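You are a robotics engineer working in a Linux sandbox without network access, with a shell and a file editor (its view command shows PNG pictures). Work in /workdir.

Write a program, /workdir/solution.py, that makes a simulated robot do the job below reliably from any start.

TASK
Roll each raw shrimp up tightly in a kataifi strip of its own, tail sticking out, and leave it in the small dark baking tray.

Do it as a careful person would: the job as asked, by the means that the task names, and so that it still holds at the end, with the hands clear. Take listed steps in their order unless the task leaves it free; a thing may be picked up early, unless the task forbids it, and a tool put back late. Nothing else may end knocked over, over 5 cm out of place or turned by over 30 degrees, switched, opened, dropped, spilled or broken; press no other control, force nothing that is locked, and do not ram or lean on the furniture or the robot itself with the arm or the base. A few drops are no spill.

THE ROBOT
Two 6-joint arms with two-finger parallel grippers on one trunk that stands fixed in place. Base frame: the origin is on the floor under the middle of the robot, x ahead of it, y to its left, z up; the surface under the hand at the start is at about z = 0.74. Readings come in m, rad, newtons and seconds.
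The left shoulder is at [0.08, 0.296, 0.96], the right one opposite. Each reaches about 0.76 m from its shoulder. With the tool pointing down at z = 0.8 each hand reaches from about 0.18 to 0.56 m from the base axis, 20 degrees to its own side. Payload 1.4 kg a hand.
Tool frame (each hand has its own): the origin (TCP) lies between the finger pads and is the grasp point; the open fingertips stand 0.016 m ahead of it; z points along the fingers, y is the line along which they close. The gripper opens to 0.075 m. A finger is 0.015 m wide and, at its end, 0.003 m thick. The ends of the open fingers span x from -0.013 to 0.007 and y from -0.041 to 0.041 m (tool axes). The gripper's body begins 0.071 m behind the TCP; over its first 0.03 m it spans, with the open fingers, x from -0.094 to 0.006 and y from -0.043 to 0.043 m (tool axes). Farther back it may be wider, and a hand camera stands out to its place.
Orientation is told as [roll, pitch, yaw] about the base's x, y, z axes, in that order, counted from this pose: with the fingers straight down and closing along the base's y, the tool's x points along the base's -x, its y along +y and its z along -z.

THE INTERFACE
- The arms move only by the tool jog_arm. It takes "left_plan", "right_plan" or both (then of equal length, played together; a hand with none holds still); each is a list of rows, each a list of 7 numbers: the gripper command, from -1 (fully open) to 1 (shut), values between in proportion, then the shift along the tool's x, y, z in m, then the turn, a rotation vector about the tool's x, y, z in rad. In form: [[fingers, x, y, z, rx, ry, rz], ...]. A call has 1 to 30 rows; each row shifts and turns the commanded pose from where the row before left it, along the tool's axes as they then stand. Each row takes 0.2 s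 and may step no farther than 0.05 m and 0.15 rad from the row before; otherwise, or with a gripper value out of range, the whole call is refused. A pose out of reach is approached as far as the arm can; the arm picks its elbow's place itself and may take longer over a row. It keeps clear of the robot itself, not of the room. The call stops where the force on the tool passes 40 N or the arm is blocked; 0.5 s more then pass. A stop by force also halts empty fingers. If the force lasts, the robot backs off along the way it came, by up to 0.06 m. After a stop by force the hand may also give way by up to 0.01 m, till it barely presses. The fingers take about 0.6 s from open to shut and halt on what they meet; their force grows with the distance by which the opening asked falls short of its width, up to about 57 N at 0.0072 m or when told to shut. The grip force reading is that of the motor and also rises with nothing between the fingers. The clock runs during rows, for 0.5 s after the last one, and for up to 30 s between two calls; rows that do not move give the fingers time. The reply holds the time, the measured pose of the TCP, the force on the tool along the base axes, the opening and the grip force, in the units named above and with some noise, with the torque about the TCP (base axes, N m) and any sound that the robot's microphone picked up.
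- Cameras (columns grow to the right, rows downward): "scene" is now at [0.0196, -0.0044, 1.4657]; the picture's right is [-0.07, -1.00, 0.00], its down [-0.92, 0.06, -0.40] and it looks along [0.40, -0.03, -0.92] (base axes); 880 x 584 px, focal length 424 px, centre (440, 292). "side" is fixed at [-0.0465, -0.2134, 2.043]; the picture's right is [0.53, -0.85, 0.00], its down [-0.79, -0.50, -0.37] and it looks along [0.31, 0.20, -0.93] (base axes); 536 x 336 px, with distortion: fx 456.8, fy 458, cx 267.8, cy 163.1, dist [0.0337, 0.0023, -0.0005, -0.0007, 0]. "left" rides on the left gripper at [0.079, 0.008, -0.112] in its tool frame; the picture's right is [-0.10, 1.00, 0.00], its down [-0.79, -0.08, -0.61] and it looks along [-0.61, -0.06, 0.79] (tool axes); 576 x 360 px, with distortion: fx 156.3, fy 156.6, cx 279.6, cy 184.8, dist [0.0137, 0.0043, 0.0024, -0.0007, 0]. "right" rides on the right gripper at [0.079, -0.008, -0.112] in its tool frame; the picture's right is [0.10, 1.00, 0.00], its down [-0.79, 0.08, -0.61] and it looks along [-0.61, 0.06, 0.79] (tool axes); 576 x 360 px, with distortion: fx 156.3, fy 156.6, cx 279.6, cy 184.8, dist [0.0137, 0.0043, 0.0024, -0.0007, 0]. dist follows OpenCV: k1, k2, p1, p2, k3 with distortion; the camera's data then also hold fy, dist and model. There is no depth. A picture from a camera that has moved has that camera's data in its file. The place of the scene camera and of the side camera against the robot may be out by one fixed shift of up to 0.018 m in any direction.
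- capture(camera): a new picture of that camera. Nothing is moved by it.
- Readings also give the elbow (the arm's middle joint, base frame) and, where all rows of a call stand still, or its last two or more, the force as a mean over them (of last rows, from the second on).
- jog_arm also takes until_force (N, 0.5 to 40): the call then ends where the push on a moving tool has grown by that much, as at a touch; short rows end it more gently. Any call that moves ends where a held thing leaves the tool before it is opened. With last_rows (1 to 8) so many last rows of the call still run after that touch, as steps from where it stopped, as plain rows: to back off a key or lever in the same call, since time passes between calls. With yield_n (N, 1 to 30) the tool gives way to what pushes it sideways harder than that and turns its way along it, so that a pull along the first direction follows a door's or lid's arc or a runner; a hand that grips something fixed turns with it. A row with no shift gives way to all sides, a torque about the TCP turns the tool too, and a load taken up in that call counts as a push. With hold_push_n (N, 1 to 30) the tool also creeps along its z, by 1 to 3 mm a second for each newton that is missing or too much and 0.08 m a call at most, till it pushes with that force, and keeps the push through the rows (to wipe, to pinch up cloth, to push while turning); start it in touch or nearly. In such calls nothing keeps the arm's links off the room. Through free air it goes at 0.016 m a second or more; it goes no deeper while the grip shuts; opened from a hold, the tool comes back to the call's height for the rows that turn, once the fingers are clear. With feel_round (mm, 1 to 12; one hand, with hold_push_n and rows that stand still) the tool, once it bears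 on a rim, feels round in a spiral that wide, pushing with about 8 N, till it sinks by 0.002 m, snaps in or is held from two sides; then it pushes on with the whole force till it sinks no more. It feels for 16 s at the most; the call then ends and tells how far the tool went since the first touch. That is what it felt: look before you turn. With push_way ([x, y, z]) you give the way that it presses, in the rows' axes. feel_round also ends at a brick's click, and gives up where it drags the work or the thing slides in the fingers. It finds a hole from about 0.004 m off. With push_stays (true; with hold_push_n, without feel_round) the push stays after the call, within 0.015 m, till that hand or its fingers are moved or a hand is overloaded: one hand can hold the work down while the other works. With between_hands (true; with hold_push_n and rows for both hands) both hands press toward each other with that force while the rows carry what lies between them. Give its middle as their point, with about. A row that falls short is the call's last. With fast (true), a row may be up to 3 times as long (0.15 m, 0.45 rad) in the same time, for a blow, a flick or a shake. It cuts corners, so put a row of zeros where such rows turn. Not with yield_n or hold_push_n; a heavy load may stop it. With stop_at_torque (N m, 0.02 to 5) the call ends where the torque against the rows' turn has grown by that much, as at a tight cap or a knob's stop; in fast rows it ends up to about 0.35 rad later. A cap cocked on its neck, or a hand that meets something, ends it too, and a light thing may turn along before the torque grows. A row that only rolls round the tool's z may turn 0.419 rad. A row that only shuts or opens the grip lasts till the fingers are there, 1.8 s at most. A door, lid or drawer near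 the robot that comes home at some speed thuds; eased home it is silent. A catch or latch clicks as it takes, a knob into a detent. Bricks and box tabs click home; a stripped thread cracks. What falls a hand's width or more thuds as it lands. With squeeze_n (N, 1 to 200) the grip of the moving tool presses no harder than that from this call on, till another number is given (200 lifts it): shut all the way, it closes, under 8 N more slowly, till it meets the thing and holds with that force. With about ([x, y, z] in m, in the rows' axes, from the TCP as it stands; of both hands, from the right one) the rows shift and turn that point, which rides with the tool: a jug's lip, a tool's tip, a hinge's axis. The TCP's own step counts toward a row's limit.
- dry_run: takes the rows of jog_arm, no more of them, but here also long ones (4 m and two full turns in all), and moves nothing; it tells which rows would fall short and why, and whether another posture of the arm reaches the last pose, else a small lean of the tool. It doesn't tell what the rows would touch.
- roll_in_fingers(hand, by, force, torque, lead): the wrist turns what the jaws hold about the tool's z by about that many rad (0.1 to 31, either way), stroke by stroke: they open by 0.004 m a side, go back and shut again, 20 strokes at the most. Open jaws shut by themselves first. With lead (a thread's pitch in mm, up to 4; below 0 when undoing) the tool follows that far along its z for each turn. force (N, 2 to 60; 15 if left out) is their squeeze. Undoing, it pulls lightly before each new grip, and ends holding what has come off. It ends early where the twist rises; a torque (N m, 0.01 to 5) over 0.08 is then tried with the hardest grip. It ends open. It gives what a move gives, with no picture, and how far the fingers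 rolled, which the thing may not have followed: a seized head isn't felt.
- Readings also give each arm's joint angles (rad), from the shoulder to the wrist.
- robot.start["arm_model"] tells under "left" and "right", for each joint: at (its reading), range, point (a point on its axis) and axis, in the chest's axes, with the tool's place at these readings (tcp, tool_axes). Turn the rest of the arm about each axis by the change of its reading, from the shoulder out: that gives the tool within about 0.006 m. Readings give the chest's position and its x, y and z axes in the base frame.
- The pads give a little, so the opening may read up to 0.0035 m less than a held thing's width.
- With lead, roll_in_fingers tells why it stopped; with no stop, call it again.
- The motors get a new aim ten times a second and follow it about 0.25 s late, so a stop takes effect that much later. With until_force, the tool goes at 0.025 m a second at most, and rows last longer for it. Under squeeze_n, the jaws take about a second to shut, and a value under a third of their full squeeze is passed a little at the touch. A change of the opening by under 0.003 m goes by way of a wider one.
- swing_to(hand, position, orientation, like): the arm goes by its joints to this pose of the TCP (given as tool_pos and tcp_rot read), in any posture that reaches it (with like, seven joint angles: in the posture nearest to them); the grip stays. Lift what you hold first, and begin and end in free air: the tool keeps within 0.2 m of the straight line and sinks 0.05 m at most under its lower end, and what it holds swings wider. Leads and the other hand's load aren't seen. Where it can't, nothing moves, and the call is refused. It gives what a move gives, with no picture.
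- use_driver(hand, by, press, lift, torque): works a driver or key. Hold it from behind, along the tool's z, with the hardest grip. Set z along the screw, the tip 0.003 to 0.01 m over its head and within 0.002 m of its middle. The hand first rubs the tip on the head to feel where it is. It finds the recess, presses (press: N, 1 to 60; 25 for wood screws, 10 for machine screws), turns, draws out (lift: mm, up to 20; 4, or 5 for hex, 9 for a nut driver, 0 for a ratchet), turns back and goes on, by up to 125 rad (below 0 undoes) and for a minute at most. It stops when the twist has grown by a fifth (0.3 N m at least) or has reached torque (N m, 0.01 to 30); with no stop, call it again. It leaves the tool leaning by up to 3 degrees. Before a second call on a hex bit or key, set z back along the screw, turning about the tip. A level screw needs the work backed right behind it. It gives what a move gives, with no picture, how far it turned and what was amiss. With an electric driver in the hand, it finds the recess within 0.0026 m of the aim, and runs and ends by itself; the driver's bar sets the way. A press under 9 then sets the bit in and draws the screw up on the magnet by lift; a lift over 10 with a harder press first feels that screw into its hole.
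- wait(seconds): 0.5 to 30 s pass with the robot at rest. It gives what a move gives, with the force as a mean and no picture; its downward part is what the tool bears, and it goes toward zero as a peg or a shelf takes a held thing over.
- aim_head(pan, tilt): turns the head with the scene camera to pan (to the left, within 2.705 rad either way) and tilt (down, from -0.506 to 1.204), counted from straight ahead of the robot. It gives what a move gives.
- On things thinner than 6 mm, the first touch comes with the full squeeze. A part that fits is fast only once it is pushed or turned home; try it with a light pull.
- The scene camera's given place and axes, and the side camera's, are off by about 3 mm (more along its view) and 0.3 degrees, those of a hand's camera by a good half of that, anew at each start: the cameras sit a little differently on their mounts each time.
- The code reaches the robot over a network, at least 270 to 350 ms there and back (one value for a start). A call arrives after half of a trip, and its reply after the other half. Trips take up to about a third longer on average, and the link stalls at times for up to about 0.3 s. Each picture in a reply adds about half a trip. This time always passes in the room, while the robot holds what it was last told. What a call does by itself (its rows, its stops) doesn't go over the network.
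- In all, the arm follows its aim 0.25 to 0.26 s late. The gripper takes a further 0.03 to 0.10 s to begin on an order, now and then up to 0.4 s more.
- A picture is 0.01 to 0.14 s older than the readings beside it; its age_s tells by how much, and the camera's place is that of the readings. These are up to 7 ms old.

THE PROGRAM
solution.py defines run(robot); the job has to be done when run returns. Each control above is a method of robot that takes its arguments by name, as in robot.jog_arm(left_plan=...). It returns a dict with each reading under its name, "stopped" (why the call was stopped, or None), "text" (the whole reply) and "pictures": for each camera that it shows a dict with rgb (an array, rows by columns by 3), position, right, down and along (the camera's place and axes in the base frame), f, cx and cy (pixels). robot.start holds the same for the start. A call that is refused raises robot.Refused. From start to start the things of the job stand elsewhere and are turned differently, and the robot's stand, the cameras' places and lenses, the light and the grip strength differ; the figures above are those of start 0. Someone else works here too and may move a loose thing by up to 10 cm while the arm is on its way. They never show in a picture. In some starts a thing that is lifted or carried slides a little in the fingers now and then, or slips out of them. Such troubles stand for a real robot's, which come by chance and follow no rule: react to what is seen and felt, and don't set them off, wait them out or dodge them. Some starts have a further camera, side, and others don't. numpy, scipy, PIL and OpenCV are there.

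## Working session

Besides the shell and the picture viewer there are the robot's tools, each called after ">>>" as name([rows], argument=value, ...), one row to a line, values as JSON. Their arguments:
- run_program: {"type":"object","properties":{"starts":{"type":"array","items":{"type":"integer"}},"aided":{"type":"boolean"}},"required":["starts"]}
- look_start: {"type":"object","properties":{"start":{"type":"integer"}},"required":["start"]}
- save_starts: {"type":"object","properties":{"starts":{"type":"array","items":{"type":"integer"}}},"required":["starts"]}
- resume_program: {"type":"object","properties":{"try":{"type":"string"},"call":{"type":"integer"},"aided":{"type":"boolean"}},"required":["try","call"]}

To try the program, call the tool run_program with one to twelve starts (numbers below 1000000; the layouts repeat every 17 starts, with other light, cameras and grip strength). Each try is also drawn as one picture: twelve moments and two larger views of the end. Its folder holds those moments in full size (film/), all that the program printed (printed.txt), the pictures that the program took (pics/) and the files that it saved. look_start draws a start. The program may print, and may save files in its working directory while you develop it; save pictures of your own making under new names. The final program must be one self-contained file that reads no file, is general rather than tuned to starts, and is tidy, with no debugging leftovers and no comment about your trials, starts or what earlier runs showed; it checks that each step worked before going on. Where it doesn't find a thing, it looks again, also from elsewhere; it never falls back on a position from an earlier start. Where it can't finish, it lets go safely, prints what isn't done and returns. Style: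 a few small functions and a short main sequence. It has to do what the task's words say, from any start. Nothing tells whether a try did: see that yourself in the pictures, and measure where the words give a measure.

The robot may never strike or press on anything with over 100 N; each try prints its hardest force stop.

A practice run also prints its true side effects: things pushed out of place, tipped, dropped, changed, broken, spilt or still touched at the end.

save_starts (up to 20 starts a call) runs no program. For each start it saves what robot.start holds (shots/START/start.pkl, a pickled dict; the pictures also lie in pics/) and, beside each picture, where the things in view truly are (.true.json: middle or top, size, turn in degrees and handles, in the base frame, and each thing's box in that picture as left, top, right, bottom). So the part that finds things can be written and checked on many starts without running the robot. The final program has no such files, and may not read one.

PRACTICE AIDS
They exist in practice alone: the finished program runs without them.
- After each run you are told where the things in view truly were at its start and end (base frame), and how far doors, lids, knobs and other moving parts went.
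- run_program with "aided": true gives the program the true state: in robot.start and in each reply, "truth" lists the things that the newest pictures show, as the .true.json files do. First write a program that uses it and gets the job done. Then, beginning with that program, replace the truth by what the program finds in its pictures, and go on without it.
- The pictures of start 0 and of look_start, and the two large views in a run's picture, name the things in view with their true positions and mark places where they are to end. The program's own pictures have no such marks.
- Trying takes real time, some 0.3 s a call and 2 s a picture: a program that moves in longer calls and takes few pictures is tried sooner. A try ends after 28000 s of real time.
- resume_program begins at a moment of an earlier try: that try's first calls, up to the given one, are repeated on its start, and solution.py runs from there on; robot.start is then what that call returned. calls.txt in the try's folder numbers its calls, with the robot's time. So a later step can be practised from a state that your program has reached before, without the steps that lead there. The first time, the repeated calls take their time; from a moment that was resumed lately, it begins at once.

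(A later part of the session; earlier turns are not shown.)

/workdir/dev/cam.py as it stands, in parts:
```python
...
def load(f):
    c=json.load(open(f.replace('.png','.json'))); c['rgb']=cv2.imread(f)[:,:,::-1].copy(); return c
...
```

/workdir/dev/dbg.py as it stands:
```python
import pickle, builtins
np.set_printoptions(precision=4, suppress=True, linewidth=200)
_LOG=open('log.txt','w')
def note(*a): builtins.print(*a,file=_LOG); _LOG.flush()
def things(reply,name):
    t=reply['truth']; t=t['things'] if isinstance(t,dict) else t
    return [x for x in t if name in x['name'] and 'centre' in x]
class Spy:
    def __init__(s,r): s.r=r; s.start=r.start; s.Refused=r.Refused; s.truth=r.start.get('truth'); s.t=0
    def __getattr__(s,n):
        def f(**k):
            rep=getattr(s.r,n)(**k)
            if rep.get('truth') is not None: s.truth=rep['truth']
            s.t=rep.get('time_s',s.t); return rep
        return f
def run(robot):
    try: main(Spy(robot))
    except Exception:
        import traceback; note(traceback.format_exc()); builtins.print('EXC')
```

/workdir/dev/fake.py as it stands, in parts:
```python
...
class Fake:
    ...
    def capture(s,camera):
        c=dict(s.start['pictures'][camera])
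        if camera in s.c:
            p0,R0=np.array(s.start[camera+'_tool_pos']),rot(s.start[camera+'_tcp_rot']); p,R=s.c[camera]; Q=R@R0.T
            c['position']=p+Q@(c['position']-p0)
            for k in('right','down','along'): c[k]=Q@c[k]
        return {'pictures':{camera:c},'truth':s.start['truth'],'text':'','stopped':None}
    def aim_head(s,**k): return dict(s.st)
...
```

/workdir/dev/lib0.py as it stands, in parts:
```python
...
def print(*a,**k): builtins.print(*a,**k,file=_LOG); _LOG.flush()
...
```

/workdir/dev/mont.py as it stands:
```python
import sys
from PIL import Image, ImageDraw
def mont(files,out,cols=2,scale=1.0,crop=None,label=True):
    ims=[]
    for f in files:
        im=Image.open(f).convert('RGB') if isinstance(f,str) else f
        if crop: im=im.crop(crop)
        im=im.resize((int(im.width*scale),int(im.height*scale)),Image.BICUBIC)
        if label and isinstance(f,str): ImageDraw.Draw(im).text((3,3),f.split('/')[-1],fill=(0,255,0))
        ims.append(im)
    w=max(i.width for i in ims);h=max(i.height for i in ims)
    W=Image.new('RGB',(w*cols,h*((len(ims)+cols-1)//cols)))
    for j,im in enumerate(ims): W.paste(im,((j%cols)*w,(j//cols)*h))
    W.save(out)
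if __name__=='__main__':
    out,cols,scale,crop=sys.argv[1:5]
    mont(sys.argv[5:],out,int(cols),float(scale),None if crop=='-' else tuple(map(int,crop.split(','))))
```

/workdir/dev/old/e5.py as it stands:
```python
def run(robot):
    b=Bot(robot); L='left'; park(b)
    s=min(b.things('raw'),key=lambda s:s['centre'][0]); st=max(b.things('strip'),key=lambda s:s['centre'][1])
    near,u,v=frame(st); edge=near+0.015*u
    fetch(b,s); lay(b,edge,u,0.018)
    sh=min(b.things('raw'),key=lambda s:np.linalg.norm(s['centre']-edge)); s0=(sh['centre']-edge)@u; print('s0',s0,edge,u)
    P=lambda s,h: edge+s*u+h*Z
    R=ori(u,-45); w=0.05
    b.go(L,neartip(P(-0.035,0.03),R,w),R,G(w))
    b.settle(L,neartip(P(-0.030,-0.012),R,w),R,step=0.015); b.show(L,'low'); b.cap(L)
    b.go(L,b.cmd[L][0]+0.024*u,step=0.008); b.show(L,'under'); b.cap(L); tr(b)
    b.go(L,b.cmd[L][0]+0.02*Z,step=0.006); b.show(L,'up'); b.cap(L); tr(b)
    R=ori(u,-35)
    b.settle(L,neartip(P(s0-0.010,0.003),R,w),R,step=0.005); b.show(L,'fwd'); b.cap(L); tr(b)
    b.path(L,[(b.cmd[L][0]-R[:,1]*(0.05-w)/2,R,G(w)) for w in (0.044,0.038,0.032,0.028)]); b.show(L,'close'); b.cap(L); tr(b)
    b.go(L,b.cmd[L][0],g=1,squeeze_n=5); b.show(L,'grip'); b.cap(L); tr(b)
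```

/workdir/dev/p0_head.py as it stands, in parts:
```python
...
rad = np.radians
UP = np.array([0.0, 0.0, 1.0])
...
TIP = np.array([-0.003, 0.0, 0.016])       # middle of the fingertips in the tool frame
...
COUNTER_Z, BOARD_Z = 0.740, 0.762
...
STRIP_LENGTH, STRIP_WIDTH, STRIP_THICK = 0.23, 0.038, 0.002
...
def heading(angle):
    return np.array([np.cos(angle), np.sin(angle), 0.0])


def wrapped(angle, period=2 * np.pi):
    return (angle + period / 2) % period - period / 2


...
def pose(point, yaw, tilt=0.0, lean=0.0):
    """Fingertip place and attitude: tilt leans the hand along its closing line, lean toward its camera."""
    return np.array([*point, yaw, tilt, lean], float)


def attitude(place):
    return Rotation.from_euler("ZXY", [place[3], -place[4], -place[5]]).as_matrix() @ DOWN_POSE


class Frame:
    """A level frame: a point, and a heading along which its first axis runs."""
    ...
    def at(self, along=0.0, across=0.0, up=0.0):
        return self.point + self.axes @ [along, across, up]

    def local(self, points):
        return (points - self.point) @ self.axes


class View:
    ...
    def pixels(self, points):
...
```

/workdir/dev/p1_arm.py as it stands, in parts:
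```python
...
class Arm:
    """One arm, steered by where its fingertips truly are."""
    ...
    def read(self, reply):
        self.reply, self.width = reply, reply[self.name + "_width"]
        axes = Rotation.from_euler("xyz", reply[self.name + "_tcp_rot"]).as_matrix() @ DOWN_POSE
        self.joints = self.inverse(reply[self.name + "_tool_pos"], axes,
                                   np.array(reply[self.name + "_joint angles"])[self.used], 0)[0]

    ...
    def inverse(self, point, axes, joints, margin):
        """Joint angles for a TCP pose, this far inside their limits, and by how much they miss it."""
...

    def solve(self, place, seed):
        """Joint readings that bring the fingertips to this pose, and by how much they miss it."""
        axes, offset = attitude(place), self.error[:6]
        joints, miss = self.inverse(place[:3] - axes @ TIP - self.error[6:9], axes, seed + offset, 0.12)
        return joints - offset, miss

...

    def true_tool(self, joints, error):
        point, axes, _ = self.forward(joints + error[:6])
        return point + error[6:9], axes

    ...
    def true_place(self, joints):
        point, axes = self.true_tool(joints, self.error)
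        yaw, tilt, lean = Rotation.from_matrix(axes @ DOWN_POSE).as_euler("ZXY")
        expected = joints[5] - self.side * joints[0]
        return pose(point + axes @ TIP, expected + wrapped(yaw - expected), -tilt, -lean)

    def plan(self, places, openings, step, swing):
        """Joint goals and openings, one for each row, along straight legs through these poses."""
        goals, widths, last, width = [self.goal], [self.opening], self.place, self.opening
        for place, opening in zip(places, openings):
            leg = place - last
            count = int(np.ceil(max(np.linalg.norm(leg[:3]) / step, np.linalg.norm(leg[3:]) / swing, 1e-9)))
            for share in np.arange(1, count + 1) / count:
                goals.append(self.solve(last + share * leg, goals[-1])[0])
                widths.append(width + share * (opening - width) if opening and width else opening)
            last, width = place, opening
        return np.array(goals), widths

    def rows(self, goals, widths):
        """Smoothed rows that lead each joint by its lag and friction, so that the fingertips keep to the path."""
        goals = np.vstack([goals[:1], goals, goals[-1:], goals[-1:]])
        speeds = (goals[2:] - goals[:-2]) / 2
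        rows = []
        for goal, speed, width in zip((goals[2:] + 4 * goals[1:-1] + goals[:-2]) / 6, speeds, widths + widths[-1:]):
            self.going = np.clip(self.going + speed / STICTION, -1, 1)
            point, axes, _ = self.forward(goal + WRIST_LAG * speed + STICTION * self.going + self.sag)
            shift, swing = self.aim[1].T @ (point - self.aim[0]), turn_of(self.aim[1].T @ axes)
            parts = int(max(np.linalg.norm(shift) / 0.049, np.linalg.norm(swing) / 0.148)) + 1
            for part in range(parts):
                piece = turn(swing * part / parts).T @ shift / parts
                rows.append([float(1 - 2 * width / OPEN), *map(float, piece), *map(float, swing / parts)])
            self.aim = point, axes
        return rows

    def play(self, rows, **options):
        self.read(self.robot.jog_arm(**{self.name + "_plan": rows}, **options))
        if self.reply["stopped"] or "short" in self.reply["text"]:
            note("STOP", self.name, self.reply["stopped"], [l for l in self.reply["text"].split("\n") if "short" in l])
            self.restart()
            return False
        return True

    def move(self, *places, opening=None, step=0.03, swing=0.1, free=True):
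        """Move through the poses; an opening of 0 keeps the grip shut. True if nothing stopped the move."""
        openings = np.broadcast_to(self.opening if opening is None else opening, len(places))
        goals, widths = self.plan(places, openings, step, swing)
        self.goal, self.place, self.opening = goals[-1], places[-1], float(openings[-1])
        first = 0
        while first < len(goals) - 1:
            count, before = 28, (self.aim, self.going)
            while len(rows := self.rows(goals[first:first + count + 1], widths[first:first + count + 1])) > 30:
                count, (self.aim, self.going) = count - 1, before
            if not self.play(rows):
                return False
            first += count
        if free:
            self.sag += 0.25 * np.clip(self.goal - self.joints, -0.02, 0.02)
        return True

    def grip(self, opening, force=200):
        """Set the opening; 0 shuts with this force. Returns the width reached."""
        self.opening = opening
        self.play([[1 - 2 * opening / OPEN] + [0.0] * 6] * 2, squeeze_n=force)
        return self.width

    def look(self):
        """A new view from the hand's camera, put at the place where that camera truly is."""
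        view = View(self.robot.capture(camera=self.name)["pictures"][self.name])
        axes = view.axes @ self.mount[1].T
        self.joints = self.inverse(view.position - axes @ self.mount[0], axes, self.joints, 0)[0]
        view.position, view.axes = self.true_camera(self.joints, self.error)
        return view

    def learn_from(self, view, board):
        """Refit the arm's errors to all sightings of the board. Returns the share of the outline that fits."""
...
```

View /workdir/v/a.png

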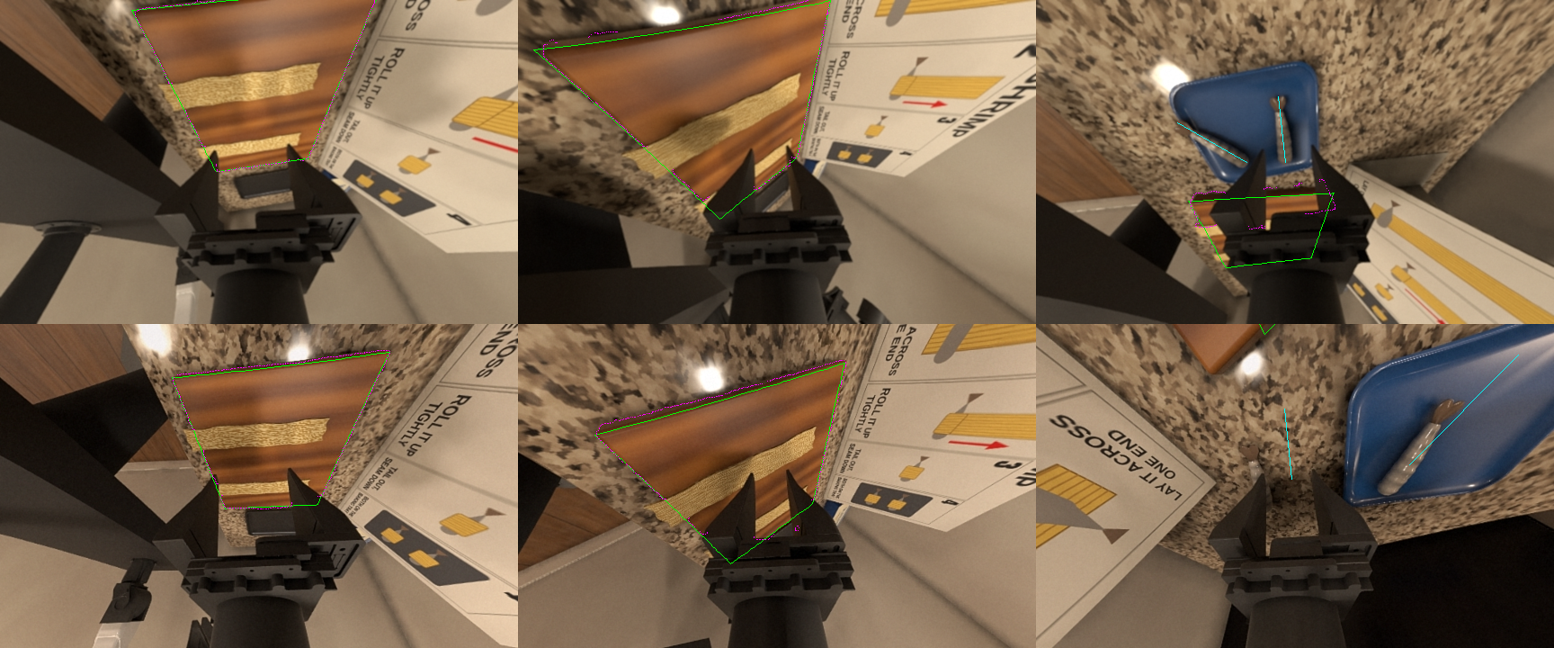

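```bash
cd /workdir; sed -i 's/expected = joints\[5\] - self.side \* joints\[0\]/expected = self.side * (joints[5] - joints[0])/' dev/p1_arm.py; wc -l dev/old/*; cat dev/old/e8.py | cut -c1-260; grep -n -i -B1 -A12 'far' dev/old/e5.py | cut -c1-220 | head -60
```

```text
   22 dev/old/e1.py
   29 dev/old/e10.py
   25 dev/old/e2.py
   16 dev/old/e3.py
   26 dev/old/e4.py
   16 dev/old/e5.py
   31 dev/old/e6.py
   31 dev/old/e7.py
   18 dev/old/e8.py
   62 dev/old/e9.py
  276 total
def run(robot):
    b=Bot(robot); L='left'; b.cap('scene')
    u=np.array([1.0,0,0]); v=np.cross(Z,u); d=-u
    R=ori(u,0,8)
    for k in range(3):
        sh=[t for t in b.things('raw') if t['centre'][2]>0.76][0]
        yaw=D(sh['yaw']); c=np.array(sh['centre'])+0.018*np.array([np.cos(yaw),np.sin(yaw),0]); c[2]=0.7635
        gap=0.012; rho=0.0125+0.0008*k
        pts,th=gear(gap,rho=rho); print('c',c,th)
        P=lambda s,h: midtip(c+s*d+h*Z,R)
        s,h=pts[0]
        b.go(L,P(s-0.005,0.04),R,G(gap),step=0.03)
        b.settle(L,P(s-0.005,h),R,step=0.01); snap(b,'ready')
        off=b.cmd[L][0]-P(s-0.005,h); off[:2]=0
        n=len(pts); 
        for part in (pts[:n//4],pts[n//4:n//2],pts[n//2:3*n//4],pts[3*n//4:]):
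            b.path(L,[(P(*p)+off,R,G(gap)) for p in part],step=0.01); snap(b,'roll')
        b.go(L,b.cmd[L][0]+0.025*Z); snap(b,'up')
```

```bash
cd /workdir; cat dev/old/e7.py | cut -c1-260; sed -n 1,40p dev/old/e9.py | cut -c1-260
```

```text
def run(robot):
    b=Bot(robot); L='left'; park(b)
    s=min(b.things('raw'),key=lambda s:s['centre'][0]); st=sorted(b.things('strip'),key=lambda s:-s['centre'][1])
    near,u,v=frame(st[0]); far=near+0.231*u
    for lean in (-20,0,15,30):
        R=ori(u,0,lean); P=near+0.06*u-0.06*v
        b.go(L,midtip(P+0.025*Z,R),R,G(0.004),step=0.05); b.settle(L,midtip(P+0.009*Z,R),R,step=0.01,n=1)
        p=touch(b,L,0.02); print('lean',lean,'tip h',(p+b.pose(L)[1]@[-0.003,0,0.016])[2]-0.762,b.last['left_wrist_force'])
        b.go(L,p+0.02*Z)
    b.go(L,b.cmd[L][0]+0.06*Z)
    fetch(b,s); lay(b,far,u,-0.063)
    d=-u; P=lambda s,h: far+s*d+h*Z
    sh=min(b.things('raw'),key=lambda s:np.linalg.norm(s['centre']-P(0.06,0))); s0=(sh['centre']-far)@d; print('s0',s0,far,u)
    R=ori(u,0,15)
    b.go(L,midtip(P(0.008,0.04),R),R,G(0.016),step=0.05)
    b.settle(L,midtip(P(0.008,0.008),R),R,step=0.015)
    touch(b,L); snap(b,'touch')
    b.go(L,b.cmd[L][0]-0.002*Z)
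    b.path(L,[(b.cmd[L][0],R,G(w)) for w in (0.012,0.008,0.004,0.0)],squeeze_n=200); snap(b,'shut')
    b.go(L,b.cmd[L][0]+0.012*Z+0.003*d,step=0.005); snap(b,'lift')
    Lf=s0-0.008; r=0.012
    def inv(a):
        a=D(a); return P(s0,r)+r*(-np.sin(a)*d-np.cos(a)*Z)+(Lf-r*a)*(-np.cos(a)*d+np.sin(a)*Z)
    def wp(a):
        R=ori(u,-np.interp(a,[90,200],[0,30]),15); return midtip(inv(a)+0.002*Z,R),R,1
    b.path(L,[wp(a) for a in (30,45,60,75,90)],step=0.01); snap(b,'90')
    b.path(L,[wp(a) for a in (110,130,150,170,190)],step=0.01); snap(b,'190')
    R=b.cmd[L][1]
    b.go(L,b.cmd[L][0]+0.008*d,g=G(0.02)); snap(b,'open')
    b.go(L,b.cmd[L][0]+0.03*Z+0.01*d); snap(b,'up')
    R=ori(u,0,35); b.go(L,midtip(P(s0,0.05),R)-0.02*v,R,-1); snap(b,'look')
def flap_far(b,h,P,u,s0,lean,sn):
    R=ori(u,0,lean)
    b.go(h,midtip(P(0.007,0.04),R),R,G(0.016),step=0.05)
    b.settle(h,midtip(P(0.007,0.008),R),R,step=0.015)
    touch(b,h)
    b.go(h,b.cmd[h][0]-0.002*Z)
    b.path(h,[(b.cmd[h][0],R,G(w)) for w in (0.012,0.008,0.004,0.0)],squeeze_n=200); snap(b,'shut')
    return 0.007
def flap_near(b,h,P,u,s0,lean,sn):
    R=ori(u,-45,lean); w=0.024
    b.go(h,neartip(P(-0.012,0.03),R,w),R,G(w),step=0.05)
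    b.settle(h,neartip(P(-0.006,-0.008),R,w),R,step=0.015); snap(b,'low')
    off=b.cmd[h][0]-neartip(P(-0.006,-0.008),R,w)
    b.settle(h,neartip(P(0.009,-0.008),R,w),R,step=0.01); snap(b,'under')
    b.settle(h,neartip(P(0.010,0.005),R,w),R,step=0.01,n=1); snap(b,'raised')
    off=b.cmd[h][0]-neartip(P(0.010,0.005),R,w)
    b.path(h,[(neartip(P(0.010,0.005),R,x)+off,R,G(x)) for x in (0.024,0.018,0.012,0.006,0.0)],squeeze_n=200); snap(b,'shut')
    return 0.010
def run(robot):
    b=Bot(robot); L='left'; park(b)
    s=min(b.things('raw'),key=lambda s:s['centre'][0]); st=sorted(b.things('strip'),key=lambda s:-s['centre'][1])
    near,u,v=frame(st[0]); far=near+0.231*u; lean=15
    sn=1 if near[0]>0.265 else -1; end=near if sn>0 else far; d=sn*u
    P=lambda s,h: end+s*d+h*Z
    fetch(b,s); lay(b,end,u,sn*0.063)
    def shr(): 
        sh=[t for t in b.things('raw') if t['centre'][2]>0.765][0]; yaw=D(sh['yaw'])
        return (np.array(sh['centre'])+0.018*np.array([np.cos(yaw),np.sin(yaw),0])-end)@d
    s0=shr(); print('s0',s0,end,d)
    s1=(flap_near if sn>0 else flap_far)(b,L,P,u,s0,lean,sn)
    Lf=s0-s1; r=0.0115
    def inv(a):
        a=D(a); return P(s0,r)+r*(-np.sin(a)*d-np.cos(a)*Z)+(Lf-r*a)*(-np.cos(a)*d+np.sin(a)*Z)
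    hi=20 if sn>0 else 35
    def wp(a):
        ph=np.interp(a,[45,90,190],[-45 if sn>0 else 0,-15 if sn>0 else 0,hi])
        R=ori(u,sn*ph,lean); return midtip(inv(a)+0.002*Z,R),R,1
    b.path(L,[wp(a) for a in (20,30,45,60,75,90)],step=0.01); snap(b,'90')
    b.path(L,[wp(a) for a in (110,130,150,170,190,205)],step=0.01); snap(b,'205')
    b.go(L,b.cmd[L][0]+0.006*d,g=G(0.016))
```

```bash
cd /workdir; cat > dev/lay.py <<'EOF'
import glob,json,numpy as np
def layout(n):
    T={}
    for f in glob.glob(f'/workdir/shots/{n%17}/pics/*.true.json'):
        for t in json.load(open(f))['things']:
            if 'centre' in t: T[(t['name'],tuple(t['centre']))]=t
    return list(T.values())
if __name__=='__main__':
  names=set()
  for n in range(17):
    T=layout(n); g=lambda s:[t for t in T if s in t['name']]; names|={t['name'] for t in T}
    b=g('board')[0]; l=g('leaflet')[0]; f=lambda t:'(%.2f,%.2f,%d)'%(t['centre'][0],t['centre'][1],t['yaw'])
    y=np.radians(b['yaw']+90); d=np.array(l['centre'][:2])-b['centre'][:2]; d=d@np.array([[np.cos(y),-np.sin(y)],[np.sin(y),np.cos(y)]])
    print(n,'B',f(b),'Lrel %.3f %.3f %d'%(d[0]-.13-l['size'][1]/2,d[1],l['yaw']-b['yaw']),'S',*[f(t)+('d' if t['centre'][2]>0.753 else 'g') for t in g('raw')],'D',f(g('dish')[0]),'T',f(g('tray')[0]),*[f(t) for t in T if not any(k in t['name'] for k in('board','leaflet','raw','dish','tray','strip'))])
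  print(names)
EOF
python3 dev/lay.py
```

```text
0 B (0.36,0.03,-91) Lrel 0.022 0.027 2 S (0.30,0.33,-34)d (0.47,0.33,-76)g D (0.29,0.30,-83) T (0.34,-0.23,-90)Traceback (most recent call last):
  File "/workdir/dev/lay.py", line 12, in <module>
    b=g('board')[0]; l=g('leaflet')[0]; f=lambda t:'(%.2f,%.2f,%d)'%(t['centre'][0],t['centre'][1],t['yaw'])
                       ~~~~~~~~~~~~^^^
IndexError: list index out of range
```

```bash
cd /workdir; sed -i "s/b=g('board')\[0\]; l=g('leaflet')\[0\];/b=g('board')[0]; l=(g('leaflet')+[dict(centre=[9,9,9],size=[0,0,0],yaw=0)])[0];/" dev/lay.py; python3 dev/lay.py
```

```text
0 B (0.36,0.03,-91) Lrel 0.022 0.027 2 S (0.30,0.33,-34)d (0.47,0.33,-76)g D (0.29,0.30,-83) T (0.34,-0.23,-90)
1 B (0.52,-0.01,-89) Lrel 8.511 8.866 89 S (0.32,0.18,-88)g (0.54,0.29,-134)d D (0.54,0.26,-112) T (0.49,-0.28,-90)
2 B (0.49,-0.12,-93) Lrel 7.890 9.550 93 S (0.66,0.17,-136)g (0.42,0.18,17)d D (0.43,0.15,-98) T (0.49,-0.39,-90)
3 B (0.36,0.03,-95) Lrel 0.081 0.040 4 S (0.26,0.32,139)d (0.38,0.31,96)d D (0.30,0.33,-88) T (0.39,-0.23,-90)
4 B (0.37,0.01,-93) Lrel 0.055 0.043 2 S (0.51,0.23,90)g (0.39,0.28,-66)d D (0.38,0.31,-96) T (0.39,-0.28,-90)
5 B (0.40,-0.05,-100) Lrel 0.068 0.125 11 S (0.41,0.22,-42)d (0.53,0.26,73)g D (0.37,0.24,-90) T (0.44,-0.34,-90)
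6 B (0.42,-0.08,-88) Lrel 0.059 0.140 1 S (0.43,0.21,86)d (0.47,0.19,-100)d D (0.40,0.21,-97) T (0.44,-0.34,-90)
7 B (0.46,-0.08,-95) Lrel 7.582 9.792 95 S (0.50,0.25,-158)d (0.37,0.18,135)g D (0.53,0.19,-85) T (0.49,-0.39,-90)
8 B (0.40,-0.07,-88) Lrel 0.030 0.032 0 S (0.34,0.22,37)d (0.46,0.17,-122)g D (0.31,0.20,-84) T (0.39,-0.34,-90)
9 B (0.40,-0.07,-90) Lrel 0.025 0.004 -1 S (0.27,0.21,89)g (0.54,0.23,84)g D (0.39,0.22,-90) T (0.39,-0.34,-90)
10 B (0.35,-0.05,-86) Lrel 0.038 -0.004 -5 S (0.26,0.18,-62)g (0.57,0.24,-107)g D (0.39,0.22,-90) T (0.39,-0.34,-90)
11 B (0.43,-0.06,-80) Lrel 0.051 -0.039 -11 S (0.29,0.17,-66)g (0.42,0.27,19)d D (0.44,0.23,-90) T (0.44,-0.34,-90)
12 B (0.44,0.11,-91) Lrel 0.035 -0.012 1 S (0.52,0.39,-124)g (0.39,0.38,-96)d D (0.36,0.38,-92) T (0.44,-0.18,-90)
13 B (0.39,0.11,-92) Lrel 0.036 0.004 4 S (0.34,0.37,-42)d (0.43,0.38,-85)d D (0.39,0.38,-81) T (0.39,-0.18,-90)
14 B (0.36,-0.03,-86) Lrel 0.067 0.026 -2 S (0.35,0.24,-36)d (0.47,0.28,113)d D (0.42,0.27,-117) T (0.39,-0.34,-90) (0.65,-0.43,-94)
15 B (0.46,-0.01,-88) Lrel 0.076 0.003 -2 S (0.41,0.26,48)d (0.61,0.23,66)g D (0.44,0.28,-107) T (0.49,-0.28,-90)
16 B (0.33,-0.01,-91) Lrel 0.046 0.071 2 S (0.24,0.25,101)d (0.44,0.35,-69)g D (0.24,0.28,-83) T (0.34,-0.28,-90)
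{'pastry board', 'blue shrimp dish', 'recipe leaflet', 'small dark baking tray', 'sealed dough carton', 'straightened raw shrimp', 'buttered kataifi strip'}
```

```bash
cd /workdir; python3 - <<'EOF'
s=open('dev/p1_arm.py').read()
a=s.index('    def solve('); b=s.index('    def true_tool(')
s=s[:a]+'''    def solve(self, place, seed=None):
        """Joint readings that bring the fingertips to this pose, and by how much they miss it."""
        if seed is None:
            swing = -self.side * np.arctan2(*(place[:3] - self.pivots[0])[1::-1])
            seed = np.array([swing, 0.6, 1.5, 0.9, 1.5, wrapped(self.side * place[3] + swing)])
        axes, offset = attitude(place), self.error[:6]
        joints, miss = self.inverse(place[:3] - axes @ TIP - self.error[6:9], axes, seed + offset, 0.1)
        return joints - offset, miss

    def reaches(self, *places):
        return all(self.solve(place)[1] < 5e-4 for place in places)

'''+s[b:]
a=s.index('    def plan('); b=s.index('    def rows(')
s=s[:a]+s[b:]
a=s.index('    def move('); b=s.index('    def grip(')
s=s[:a]+'''    def follow(self, goals, widths, free):
        """Play these joint goals and openings, one for each row. True if nothing stopped the arm."""
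        self.goal, self.opening, first = goals[-1], widths[-1], 0
        while first < len(goals) - 1:
            count, before = 28, (self.aim, self.going)
            while len(rows := self.rows(goals[first:first + count + 1], widths[first:first + count + 1])) > 30:
                count, (self.aim, self.going) = count - 1, before
            if not self.play(rows):
                return False
            first += count
        if free:
            self.sag += 0.25 * np.clip(self.goal - self.joints, -0.02, 0.02)
        return True

    def move(self, *places, opening=None, step=0.02, swing=0.07, free=False):
        """Move along straight legs through these poses; an opening of 0 keeps the grip shut."""
        goals, widths = [self.goal], [self.opening]
        for place, width in zip(places, np.broadcast_to(self.opening if opening is None else opening, len(places))):
            leg, before = place - self.place, widths[-1]
            leg[3] = wrapped(leg[3])
            count = int(np.ceil(max(np.linalg.norm(leg[:3]) / step, np.linalg.norm(leg[3:]) / swing, 1e-9)))
            for share in np.arange(1, count + 1) / count:
                goals.append(self.solve(self.place + share * leg, goals[-1])[0])
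                widths.append(before + share * (width - before) if before else width)
            self.place = place
        return self.follow(np.array(goals), widths, free)

    def travel(self, place, opening=None):
        """Go to a pose through free air, by the joints."""
        goal = self.solve(place)[0]
        count = int(max(np.abs(goal - self.goal).max() / 0.11, np.linalg.norm((place - self.place)[:3]) / 0.04)) + 2
        self.place = place
        return self.follow(np.linspace(self.goal, goal, count + 1),
                           [self.opening if opening is None else opening] * (count + 1), True)

'''+s[b:]
open('dev/p1_arm.py','w').write(s)
EOF
cat > dev/p3_roll.py <<'EOF'
# ---------------------------------------------------------------- rolling

class Lane(Frame):
    """A strip on the board: the frame starts at the end where the roll begins and runs along the strip."""

    def __init__(self, point, yaw):
        super().__init__([*point[:2], BOARD_Z], yaw)
        self.way = np.sign(np.cos(yaw))        # 1 when the roll runs away from the robot

    def hand(self, arm, along, up, tilt=0.0, across=0.0, lean=LEAN):
        """Pose of a hand that closes along the strip and leans by tilt the way the roll runs."""
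        yaw = wrapped(self.yaw, np.pi) - arm.side * np.pi / 2
        return pose(self.at(along, across, up), yaw, arm.side * self.way * tilt, lean)

    def back_finger(self, arm, along, up, tilt, opening, lean=LEAN):
        """The same, told by the tip of the finger that trails."""
        return self.hand(arm, along + opening / 2 * np.cos(tilt), up - opening / 2 * np.sin(tilt), tilt, lean=lean)

    def around(self, arm, along, up, tilt, depth):
        """The same, with the fingertips this far past a point between them."""
        return self.hand(arm, along - depth * np.sin(tilt), up - depth * np.cos(tilt), tilt)


def raised(place, by):
    return place + np.r_[UP * by, 0, 0, 0]


def scoop_end(arm, lane, overhang):
    """Pinch the end that overhangs the board from below. Returns how far along the strip it is held."""
    tilt, opening, edge = rad(-45), 0.024, overhang - 0.005
    arm.travel(lane.back_finger(arm, -0.012, 0.05, tilt, opening), opening)
    arm.move(lane.back_finger(arm, -0.007, 0.01, tilt, opening), free=True)
    arm.move(lane.back_finger(arm, -0.007, -0.008, tilt, opening), lane.back_finger(arm, edge, -0.008, tilt, opening),
             lane.back_finger(arm, edge, 0.005, tilt, opening), step=0.004)
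    snap(arm, "raised")
    widths = np.linspace(opening, 0, 6)
    arm.move(*[lane.back_finger(arm, edge, 0.005, tilt, w) for w in widths], opening=widths)
    return edge, tilt


def pinch_end(arm, lane):
    """Pinch up the end that lies flat on the board. Returns how far along the strip it is held."""
    tilt, opening, lean = rad(-5), 0.02, rad(5)
    arm.travel(lane.back_finger(arm, -0.007, 0.05, tilt, opening, lean), opening)
    arm.move(lane.back_finger(arm, -0.007, 0.008, tilt, opening, lean), free=True)
    arm.move(lane.back_finger(arm, -0.007, -0.003, tilt, opening, lean), step=0.003)
    snap(arm, "down")
    widths = np.linspace(opening, 0, 8)
    arm.move(*[lane.back_finger(arm, 0.013 - w, -0.003, tilt, w, lean) for w in widths], opening=widths)
    return 0.011, tilt


def fold_over(arm, lane, held, first_tilt, last_tilt, along):
    """Carry the pinched end up and over the shrimp, which lies this far along the strip."""
    radius, path = SHRIMP_RADIUS + STRIP_THICK / 2, []
    for angle in rad(np.arange(25, 216, 10)):
        free = along - held - radius * angle - 0.002
        tilt = np.interp(angle, rad([45, 190]), [first_tilt, last_tilt])
        path.append(lane.hand(arm, along - radius * np.sin(angle) - free * np.cos(angle),
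                              radius * (1 - np.cos(angle)) + free * np.sin(angle) + 0.003, tilt))
    arm.move(*path[:8], step=0.008)
    snap(arm, "95")
    arm.move(*path[8:], step=0.008)
    snap(arm, "215")
    arm.grip(0.012)
    arm.move(path[-1] + np.r_[lane.axes @ [0.008, 0, 0.025], 0, 0, 0], step=0.008)


EOF
sed -i 's/^STRIP_LENGTH.*/&\nSHRIMP_LENGTH, SHRIMP_RADIUS = 0.095, 0.0105\nLEAN = rad(15)/' dev/p0_head.py
cat >> dev/dbg.py <<'EOF'
_N=[0]
def snap(arm,tag):
    e=(arm.true_place(arm.joints)-arm.place); f=arm.reply[arm.name+'_wrist_force']; v=arm.look(); _N[0]+=1; T=arm.robot.truth; x=''
    if LANE[0] is not None and T is not None:
        ln=LANE[0]; e[:3]=e[:3]@ln.axes
        for t in things({'truth':T},'raw'):
            c=ln.local(np.array(t['centre'])+0.018*heading(rad(t['yaw'])))
            if abs(c[1])<0.05 and -.1<c[0]<.3: x+=' shr %s y%d t%d'%((c*1000).round(0).astype(int),np.degrees(wrapped(rad(t['yaw'])-ln.yaw-np.pi/2,np.pi)),t['tilt'])
        for t in things({'truth':T},'strip'):
            c=ln.local(np.array(t['own_corners'])); c=np.array([c[:2].mean(0),c[2:].mean(0)])[::int(ln.way)]
            if abs(c[0,1])<0.05: x+=' ends %s %s'%tuple((c*1000).round(0).astype(int))
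    note('%d'%_N[0],tag,'t%.0f'%arm.robot.t,'w%.1f'%(arm.width*1000),'e',(e[:3]*1000).round(1),'F',np.round(f).astype(int),x)
    tip=arm.true_place(arm.joints)[:3]; c=v.pixels(tip).round().astype(int); im=cv2.resize(v.rgb[c[1]-85:c[1]+35,c[0]-70:c[0]+70],None,fx=2,fy=2,interpolation=cv2.INTER_CUBIC).clip(0,255).astype(np.uint8)
    cv2.putText(im,'%d %s'%(_N[0],tag),(3,14),0,0.5,(0,255,0)); cv2.imwrite('snap%03d.png'%_N[0],im[...,::-1]); return v
LANE=[None]
def home(a): return pose([0.28,a.side*0.30,0.99],0)
def calibrate(a,board):
    p=board.at(-0.03,a.side*0.07); p[0]=np.clip(p[0],0.33,0.40); ln=Lane(p,board.yaw)
    for up,tilt in ((0.12,0),(0.06,-30),(0.06,20),(0.04,0)):
        a.travel(ln.hand(a,0,up,rad(tilt)),0.02); sh=a.learn_from(a.look(),board)
    note('cal',a.name,'%.2f'%sh,np.degrees(a.error[:6]).round(1),(a.error[6:12]*1000).round(1))
def fetch_true(L,s,lane,along):
    c=np.array(s['centre'])+0.018*heading(rad(s['yaw'])); c[2]=s['foot_top_z'][0]+0.005
    cand=sorted([(abs(t)*1.5+abs(l-10),f,t,l) for f in(0,180) for t in range(-40,41,10) for l in range(-20,50,10)])
    for _,f,t,l in cand:
        p=pose(c,wrapped(rad(s['yaw']+f)),rad(t),rad(l)); p[2]+=0.018*abs(np.sin(p[4]))*0.5
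        if L.reaches(p,raised(p,0.06)): break
    note('pick',f,t,l); L.travel(raised(p,0.06),0.045); L.move(raised(p,0.025),free=True); L.move(p,step=0.01); L.grip(0,5); snap(L,'picked'); L.move(raised(p,0.07))
    q=lane.hand(L,along,p[2]-s['foot_top_z'][0]+0.002,0,lean=p[5]); L.travel(raised(q,0.04)); L.move(raised(q,0.012),free=True); L.move(q,step=0.004); L.grip(0.034); L.move(raised(q,0.04),step=0.01); snap(L,'laid')
def shrimp_at(robot,lane):
    c=[lane.local(np.array(t['centre'])+0.018*heading(rad(t['yaw']))) for t in things({'truth':robot.truth},'raw')]
    return min(c,key=lambda c:abs(c[1]))[0]
def setup(robot):
    L,R=Arm(robot,'left'),Arm(robot,'right'); R.travel(home(R)); L.travel(home(L)); robot.aim_head(pan=0.0,tilt=1.05); rep=robot.capture(camera='scene')
    bd=things(rep,'board')[0]; board=Frame([*bd['centre'][:2],BOARD_Z],rad(bd['yaw']+90)); lanes=[]
    for t in sorted(things(rep,'strip'),key=lambda t:-t['centre'][1]):
        c=np.array(t['own_corners']); a,b=c[:2].mean(0),c[2:].mean(0); over=-0.13-board.local(a)[0]
        if a[0]<0.275: a,b=b,a
        lanes.append(Lane(a,np.arctan2(*(b-a)[1::-1]))); lanes[-1].over=over
    return L,R,board,lanes,sorted(things(rep,'raw'),key=lambda s:s['centre'][0])
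EOF
cat > dev/e12.py <<'EOF'
def main(robot):
    L,R,board,lanes,shr=setup(robot); a=L; calibrate(a,board); lane=LANE[0]=lanes[0]
    x=0.1 if lane.way>0 else 0.12
    for tilt,lean in ((0,15),(-30,15),(0,0),(20,15)):
        P=lambda h: lane.hand(a,0.03 if lane.way>0 else 0.15,h,rad(tilt)*lane.way,across=-0.06*lane.way,lean=rad(lean))
        a.travel(P(0.03),0.002); a.move(P(0.01),free=True); e0=a.true_place(a.joints)[2]-BOARD_Z; a.move(P(-0.006),step=0.003)
        note('touch',tilt,lean,'free %.1f  at %.1f'%(e0*1000,(a.true_place(a.joints)[2]-BOARD_Z)*1000),a.reply['left_wrist_force']); a.move(P(0.03))
    a.move(raised(a.place,0.05)); fetch_true(a,shr[0],lane,0.058); s=shrimp_at(robot,lane)
    for k in range(3):
        held,tilt=scoop_end(a,lane,lane.over) if lane.way>0 else pinch_end(a,lane)
        a.grip(0); snap(a,'shut')
        if a.width>0.0008: break
        a.grip(0.02); a.move(raised(a.place,0.04))
    fold_over(a,lane,held,tilt,rad(20 if lane.way>0 else 35),s); snap(a,'folded'); s=shrimp_at(robot,lane)
    kappa,lift=(1.0,-0.001) if board.point[1]>0.02 else (0.3,0.002); note('kappa',kappa)
    w=0.025
    for k in range(14):
        t0,t1=rad(-30),rad(30)
        while not a.reaches(lane.around(a,s,0.02,t0,0)): t0+=rad(3)
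        while not a.reaches(lane.around(a,s+0.015*kappa,0.02,t1,0)): t1-=rad(3)
        if k==0: t0=rad(-15); a.move(lane.around(a,s,0.045,t0,0),opening=0.042,free=True); a.move(lane.around(a,s,w/2+0.001,t0,0.003),step=0.006)
        else: a.move(*[lane.around(a,s,w/2+0.001+(0.012 if k<3 else 0.002)*np.sin(np.pi*u),t1o+u*(t0-t1o),0.002) for u in np.linspace(0,1,17)[1:]],opening=w+0.012)
        w=a.grip(0,5); snap(a,'grip%d'%np.degrees(t0)); ds=kappa*w/2*(t1-t0)
        a.move(*[lane.around(a,s+u*ds,w/2+0.001+lift*min(1,3*np.sin(np.pi*u)),t0+u*(t1-t0),0.002) for u in np.linspace(0,1,17)[1:]]); s+=ds; t1o=t1
        w=a.width+0.001; snap(a,'turn%d'%np.degrees(t1)); a.grip(w+0.012)
    a.move(raised(a.place,0.03)); a.move(lane.hand(a,s,0.04,0,lean=rad(30)),opening=0.05); snap(a,'end')
EOF
cat > dev/b.sh <<'EOF'
cd /workdir/dev; cat p0_head.py p1_arm.py $(ls p2_*.py 2>/dev/null) p3_roll.py dbg.py $1.py > ../solution.py; shift; [ -n "$1" ] && python3 fake.py "$@" && tail -${TL:-5} /tmp/f/log.txt
EOF
cat > dev/see.sh <<'EOF'
cd /workdir; R=runs/$1; [ -z "$NOLOG" ] && cat $R/log.txt | cut -c1-220 | sed -E 's/ +/ /g; s/\[ /[/g'; tail -1 $R/calls.txt | cut -c1-60
python3 dev/mont.py v/${OUT:-a}.png ${2:-7} ${4:-0.8} - $(ls $R/snap*.png | sed -n "${3:-1,99}p")
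EOF
sed -i 's/if label and isinstance(f,str):/if label and isinstance(f,str) and "snap" not in f:/' dev/mont.py
TL=12 sh dev/b.sh e12 13 0
```

```text
13 time 262.5999999999999
0 time 258.79999999999995
25 turn29 t197 w20.0 e [-1.6  0.6  3. ] F [ 0 -1  0]  ends [0 0 1] [231   0  -1]
26 grip-26 t204 w20.0 e [1.5 0.6 1.3] F [ 0 -1  0]  ends [0 0 1] [231   0  -1]
27 turn29 t208 w20.0 e [-1.6  0.6  3. ] F [ 0 -1  0]  ends [0 0 1] [231   0  -1]
28 grip-26 t215 w20.0 e [1.5 0.6 1.3] F [ 0 -1  0]  ends [0 0 1] [231   0  -1]
29 turn29 t219 w20.0 e [-1.5  0.6  2.9] F [ 0 -1  0]  ends [0 0 1] [231   0  -1]
30 grip-29 t226 w20.0 e [1.4 0.6 1.4] F [ 0 -1  0]  ends [0 0 1] [231   0  -1]
31 turn29 t231 w20.0 e [-1.5  0.7  2.8] F [ 0 -1  0]  ends [0 0 1] [231   0  -1]
32 grip-29 t237 w20.0 e [1.4 0.6 1.4] F [ 0 -1  0]  ends [0 0 1] [231   0  -1]
33 turn29 t242 w20.0 e [-1.4  0.7  2.8] F [ 0 -1  0]  ends [0 0 1] [231   0  -1]
34 grip-29 t249 w20.0 e [1.4 0.6 1.4] F [ 0 -1  0]  ends [0 0 1] [231   0  -1]
35 turn29 t253 w20.0 e [-1.4  0.7  2.7] F [ 0 -1  0]  ends [0 0 1] [231   0  -1]
36 end t259 w50.0 e [1.5 0.5 0.5] F [ 0 -1  0]  ends [0 0 1] [231   0  -1]
```

>>> run_program(starts=[12,13,15,4], aided=true)

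```text
start 12: the program ran to its end; ended at 306 s after 143 calls; force stops 9, the hardest at 50 N; side effects: none; picture: runs/014_start12/film.png
truly, at the start (base frame, m): small dark baking tray top [0.44, -0.185, 0.744], turned -90.0 degrees; buttered kataifi strip middle [0.413, 0.173, 0.763], its own corners [[0.298, 0.193, 0.761], [0.297, 0.153, 0.761], [0.528, 0.155, 0.763], [0.529, 0.191, 0.763]], 100% lying open; buttered kataifi strip middle [0.412, 0.043, 0.763], its own corners [[0.296, 0.063, 0.761], [0.298, 0.026, 0.761], [0.525, 0.023, 0.763], [0.528, 0.062, 0.763]], 100% lying open; straightened raw shrimp middle [0.524, 0.391, 0.75], turned -124.0 degrees; straightened raw shrimp middle [0.39, 0.378, 0.755], turned -96.0 degrees; blue shrimp dish middle [0.356, 0.381, 0.746], turned -92.0 degrees; pastry board middle [0.443, 0.108, 0.751], turned -91.0 degrees; small dark baking tray middle [0.44, -0.185, 0.747], turned -90.0 degrees; recipe leaflet middle [0.704, 0.091, 0.873], turned -90.0 degrees
truly, at the end (base frame, m): small dark baking tray top [0.44, -0.185, 0.744], turned -90.0 degrees; buttered kataifi strip middle [0.456, 0.186, 0.769], its own corners [[0.394, 0.228, 0.763], [0.38, 0.198, 0.763], [0.545, 0.15, 0.763], [0.548, 0.186, 0.763]], 71% lying open; buttered kataifi strip middle [0.42, 0.042, 0.763], its own corners [[0.305, 0.065, 0.761], [0.306, 0.028, 0.761], [0.533, 0.019, 0.763], [0.536, 0.058, 0.763]], 100% lying open; straightened raw shrimp middle [0.524, 0.391, 0.75], turned -124.0 degrees; straightened raw shrimp middle [0.44, 0.159, 0.771], turned -64.0 degrees; pastry board middle [0.451, 0.106, 0.751], turned -91.0 degrees; blue shrimp dish middle [0.356, 0.381, 0.746], turned -92.0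 degrees; recipe leaflet middle [0.704, 0.091, 0.873], turned -90.0 degrees; small dark baking tray middle [0.44, -0.185, 0.747], turned -90.0 degrees

start 13: the program ran to its end; ended at 312 s after 145 calls; force stops 8, the hardest at 55 N; side effects: none; picture: runs/014_start13/film.png
truly, at the start (base frame, m): small dark baking tray top [0.39, -0.185, 0.744], turned -90.0 degrees; buttered kataifi strip middle [0.36, 0.178, 0.763], its own corners [[0.245, 0.201, 0.761], [0.244, 0.161, 0.761], [0.475, 0.157, 0.763], [0.476, 0.192, 0.763]], 100% lying open; buttered kataifi strip middle [0.355, 0.048, 0.763], its own corners [[0.24, 0.071, 0.761], [0.241, 0.034, 0.761], [0.468, 0.025, 0.763], [0.472, 0.064, 0.763]], 100% lying open; straightened raw shrimp middle [0.335, 0.368, 0.756], turned -42.0 degrees; straightened raw shrimp middle [0.426, 0.38, 0.755], turned -85.0 degrees; pastry board middle [0.388, 0.112, 0.751], turned -92.0 degrees; blue shrimp dish middle [0.392, 0.376, 0.746], turned -81.0 degrees; small dark baking tray middle [0.39, -0.185, 0.747], turned -90.0 degrees; recipe leaflet middle [0.65, 0.107, 0.873], turned -88.0 degrees
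truly, at the end (base frame, m): small dark baking tray top [0.39, -0.185, 0.744], turned -90.0 degrees; buttered kataifi strip middle [0.306, 0.183, 0.76], its own corners [[0.292, 0.215, 0.741], [0.288, 0.177, 0.741], [0.269, 0.147, 0.743], [0.26, 0.162, 0.758]], 49% lying open; buttered kataifi strip middle [0.405, 0.046, 0.763], its own corners [[0.293, 0.081, 0.763], [0.29, 0.044, 0.763], [0.515, 0.012, 0.763], [0.523, 0.05, 0.763]], 100% lying open; straightened raw shrimp middle [0.332, 0.362, 0.756], turned -53.0 degrees; straightened raw shrimp middle [0.426, 0.38, 0.755], turned -85.0 degrees; pastry board middle [0.428, 0.108, 0.751], turned -94.0 degrees; blue shrimp dish middle [0.393, 0.376, 0.746], turned -81.0 degrees; small dark baking tray middle [0.39, -0.185, 0.747], turned -90.0 degrees; recipe leaflet middle [0.666, 0.103, 0.873], turned -91.0 degrees; sealed dough carton middle [0.65, -0.278, 0.765], turned -94.0 degrees

start 15: the program ran to its end; ended at 315 s after 143 calls; force stops 0; side effects: none; picture: runs/014_start15/film.png
truly, at the start (base frame, m): small dark baking tray top [0.49, -0.285, 0.744], turned -90.0 degrees; buttered kataifi strip middle [0.424, 0.05, 0.763], its own corners [[0.308, 0.066, 0.761], [0.309, 0.026, 0.761], [0.54, 0.036, 0.763], [0.539, 0.072, 0.763]], 100% lying open; buttered kataifi strip middle [0.427, -0.08, 0.763], its own corners [[0.311, -0.064, 0.761], [0.314, -0.101, 0.761], [0.541, -0.095, 0.763], [0.543, -0.056, 0.763]], 100% lying open; straightened raw shrimp middle [0.409, 0.26, 0.755], turned 48.0 degrees; straightened raw shrimp middle [0.615, 0.235, 0.75], turned 66.0 degrees; pastry board middle [0.457, -0.014, 0.751], turned -88.0 degrees; blue shrimp dish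 middle [0.437, 0.282, 0.746], turned -107.0 degrees; small dark baking tray middle [0.49, -0.285, 0.747], turned -90.0 degrees; recipe leaflet middle [0.759, 0.0, 0.873], turned -90.0 degrees
truly, at the end (base frame, m): small dark baking tray top [0.49, -0.285, 0.744], turned -90.0 degrees; buttered kataifi strip middle [0.449, 0.044, 0.768], its own corners [[0.427, 0.061, 0.766], [0.423, 0.024, 0.766], [0.541, 0.035, 0.763], [0.539, 0.071, 0.763]], 71% lying open; buttered kataifi strip middle [0.427, -0.08, 0.763], its own corners [[0.311, -0.065, 0.761], [0.314, -0.102, 0.761], [0.542, -0.095, 0.763], [0.543, -0.056, 0.763]], 100% lying open; straightened raw shrimp middle [0.416, 0.053, 0.775], turned -92.0 degrees; straightened raw shrimp middle [0.615, 0.235, 0.75], turned 66.0 degrees; pastry board middle [0.457, -0.014, 0.751], turned -88.0 degrees; blue shrimp dish middle [0.437, 0.282, 0.746], turned -107.0 degrees; recipe leaflet middle [0.759, 0.0, 0.873], turned -90.0 degrees; small dark baking tray middle [0.49, -0.285, 0.747], turned -90.0 degrees

start 4: the program ran to its end; ended at 308 s after 143 calls; force stops 0; side effects: kw shrimp is still touched; picture: runs/014_start4/film.png
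truly, at the start (base frame, m): small dark baking tray top [0.39, -0.285, 0.744], turned -90.0 degrees; buttered kataifi strip middle [0.345, 0.072, 0.763], its own corners [[0.231, 0.097, 0.761], [0.229, 0.057, 0.761], [0.459, 0.049, 0.763], [0.461, 0.085, 0.763]], 100% lying open; buttered kataifi strip middle [0.338, -0.058, 0.763], its own corners [[0.224, -0.033, 0.761], [0.224, -0.071, 0.761], [0.451, -0.082, 0.763], [0.455, -0.043, 0.763]], 100% lying open; straightened raw shrimp middle [0.513, 0.231, 0.75], turned 90.0 degrees; straightened raw shrimp middle [0.391, 0.283, 0.755], turned -66.0 degrees; pastry board middle [0.372, 0.005, 0.751], turned -93.0 degrees; blue shrimp dish middle [0.383, 0.312, 0.746], turned -96.0 degrees; small dark baking tray middle [0.39, -0.285, 0.747], turned -90.0 degrees; recipe leaflet middle [0.655, 0.033, 0.873], turned -91.0 degrees
truly, at the end (base frame, m): small dark baking tray top [0.39, -0.285, 0.744], turned -90.0 degrees; buttered kataifi strip middle [0.339, 0.068, 0.767], its own corners [[0.249, 0.097, 0.763], [0.246, 0.057, 0.763], [0.366, 0.039, 0.775], [0.373, 0.071, 0.779]], 69% lying open; buttered kataifi strip middle [0.339, -0.058, 0.763], its own corners [[0.225, -0.033, 0.761], [0.225, -0.07, 0.761], [0.452, -0.083, 0.763], [0.456, -0.044, 0.763]], 100% lying open; straightened raw shrimp middle [0.513, 0.231, 0.75], turned 90.0 degrees; straightened raw shrimp middle [0.001, 0.131, 0.148], turned -35.0 degrees; pastry board middle [0.374, 0.005, 0.751], turned -93.0 degrees; blue shrimp dish middle [0.383, 0.312, 0.746], turned -96.0 degrees; recipe leaflet middle [0.655, 0.033, 0.873], turned -91.0 degrees; small dark baking tray middle [0.39, -0.285, 0.747], turned -90.0 degrees
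```

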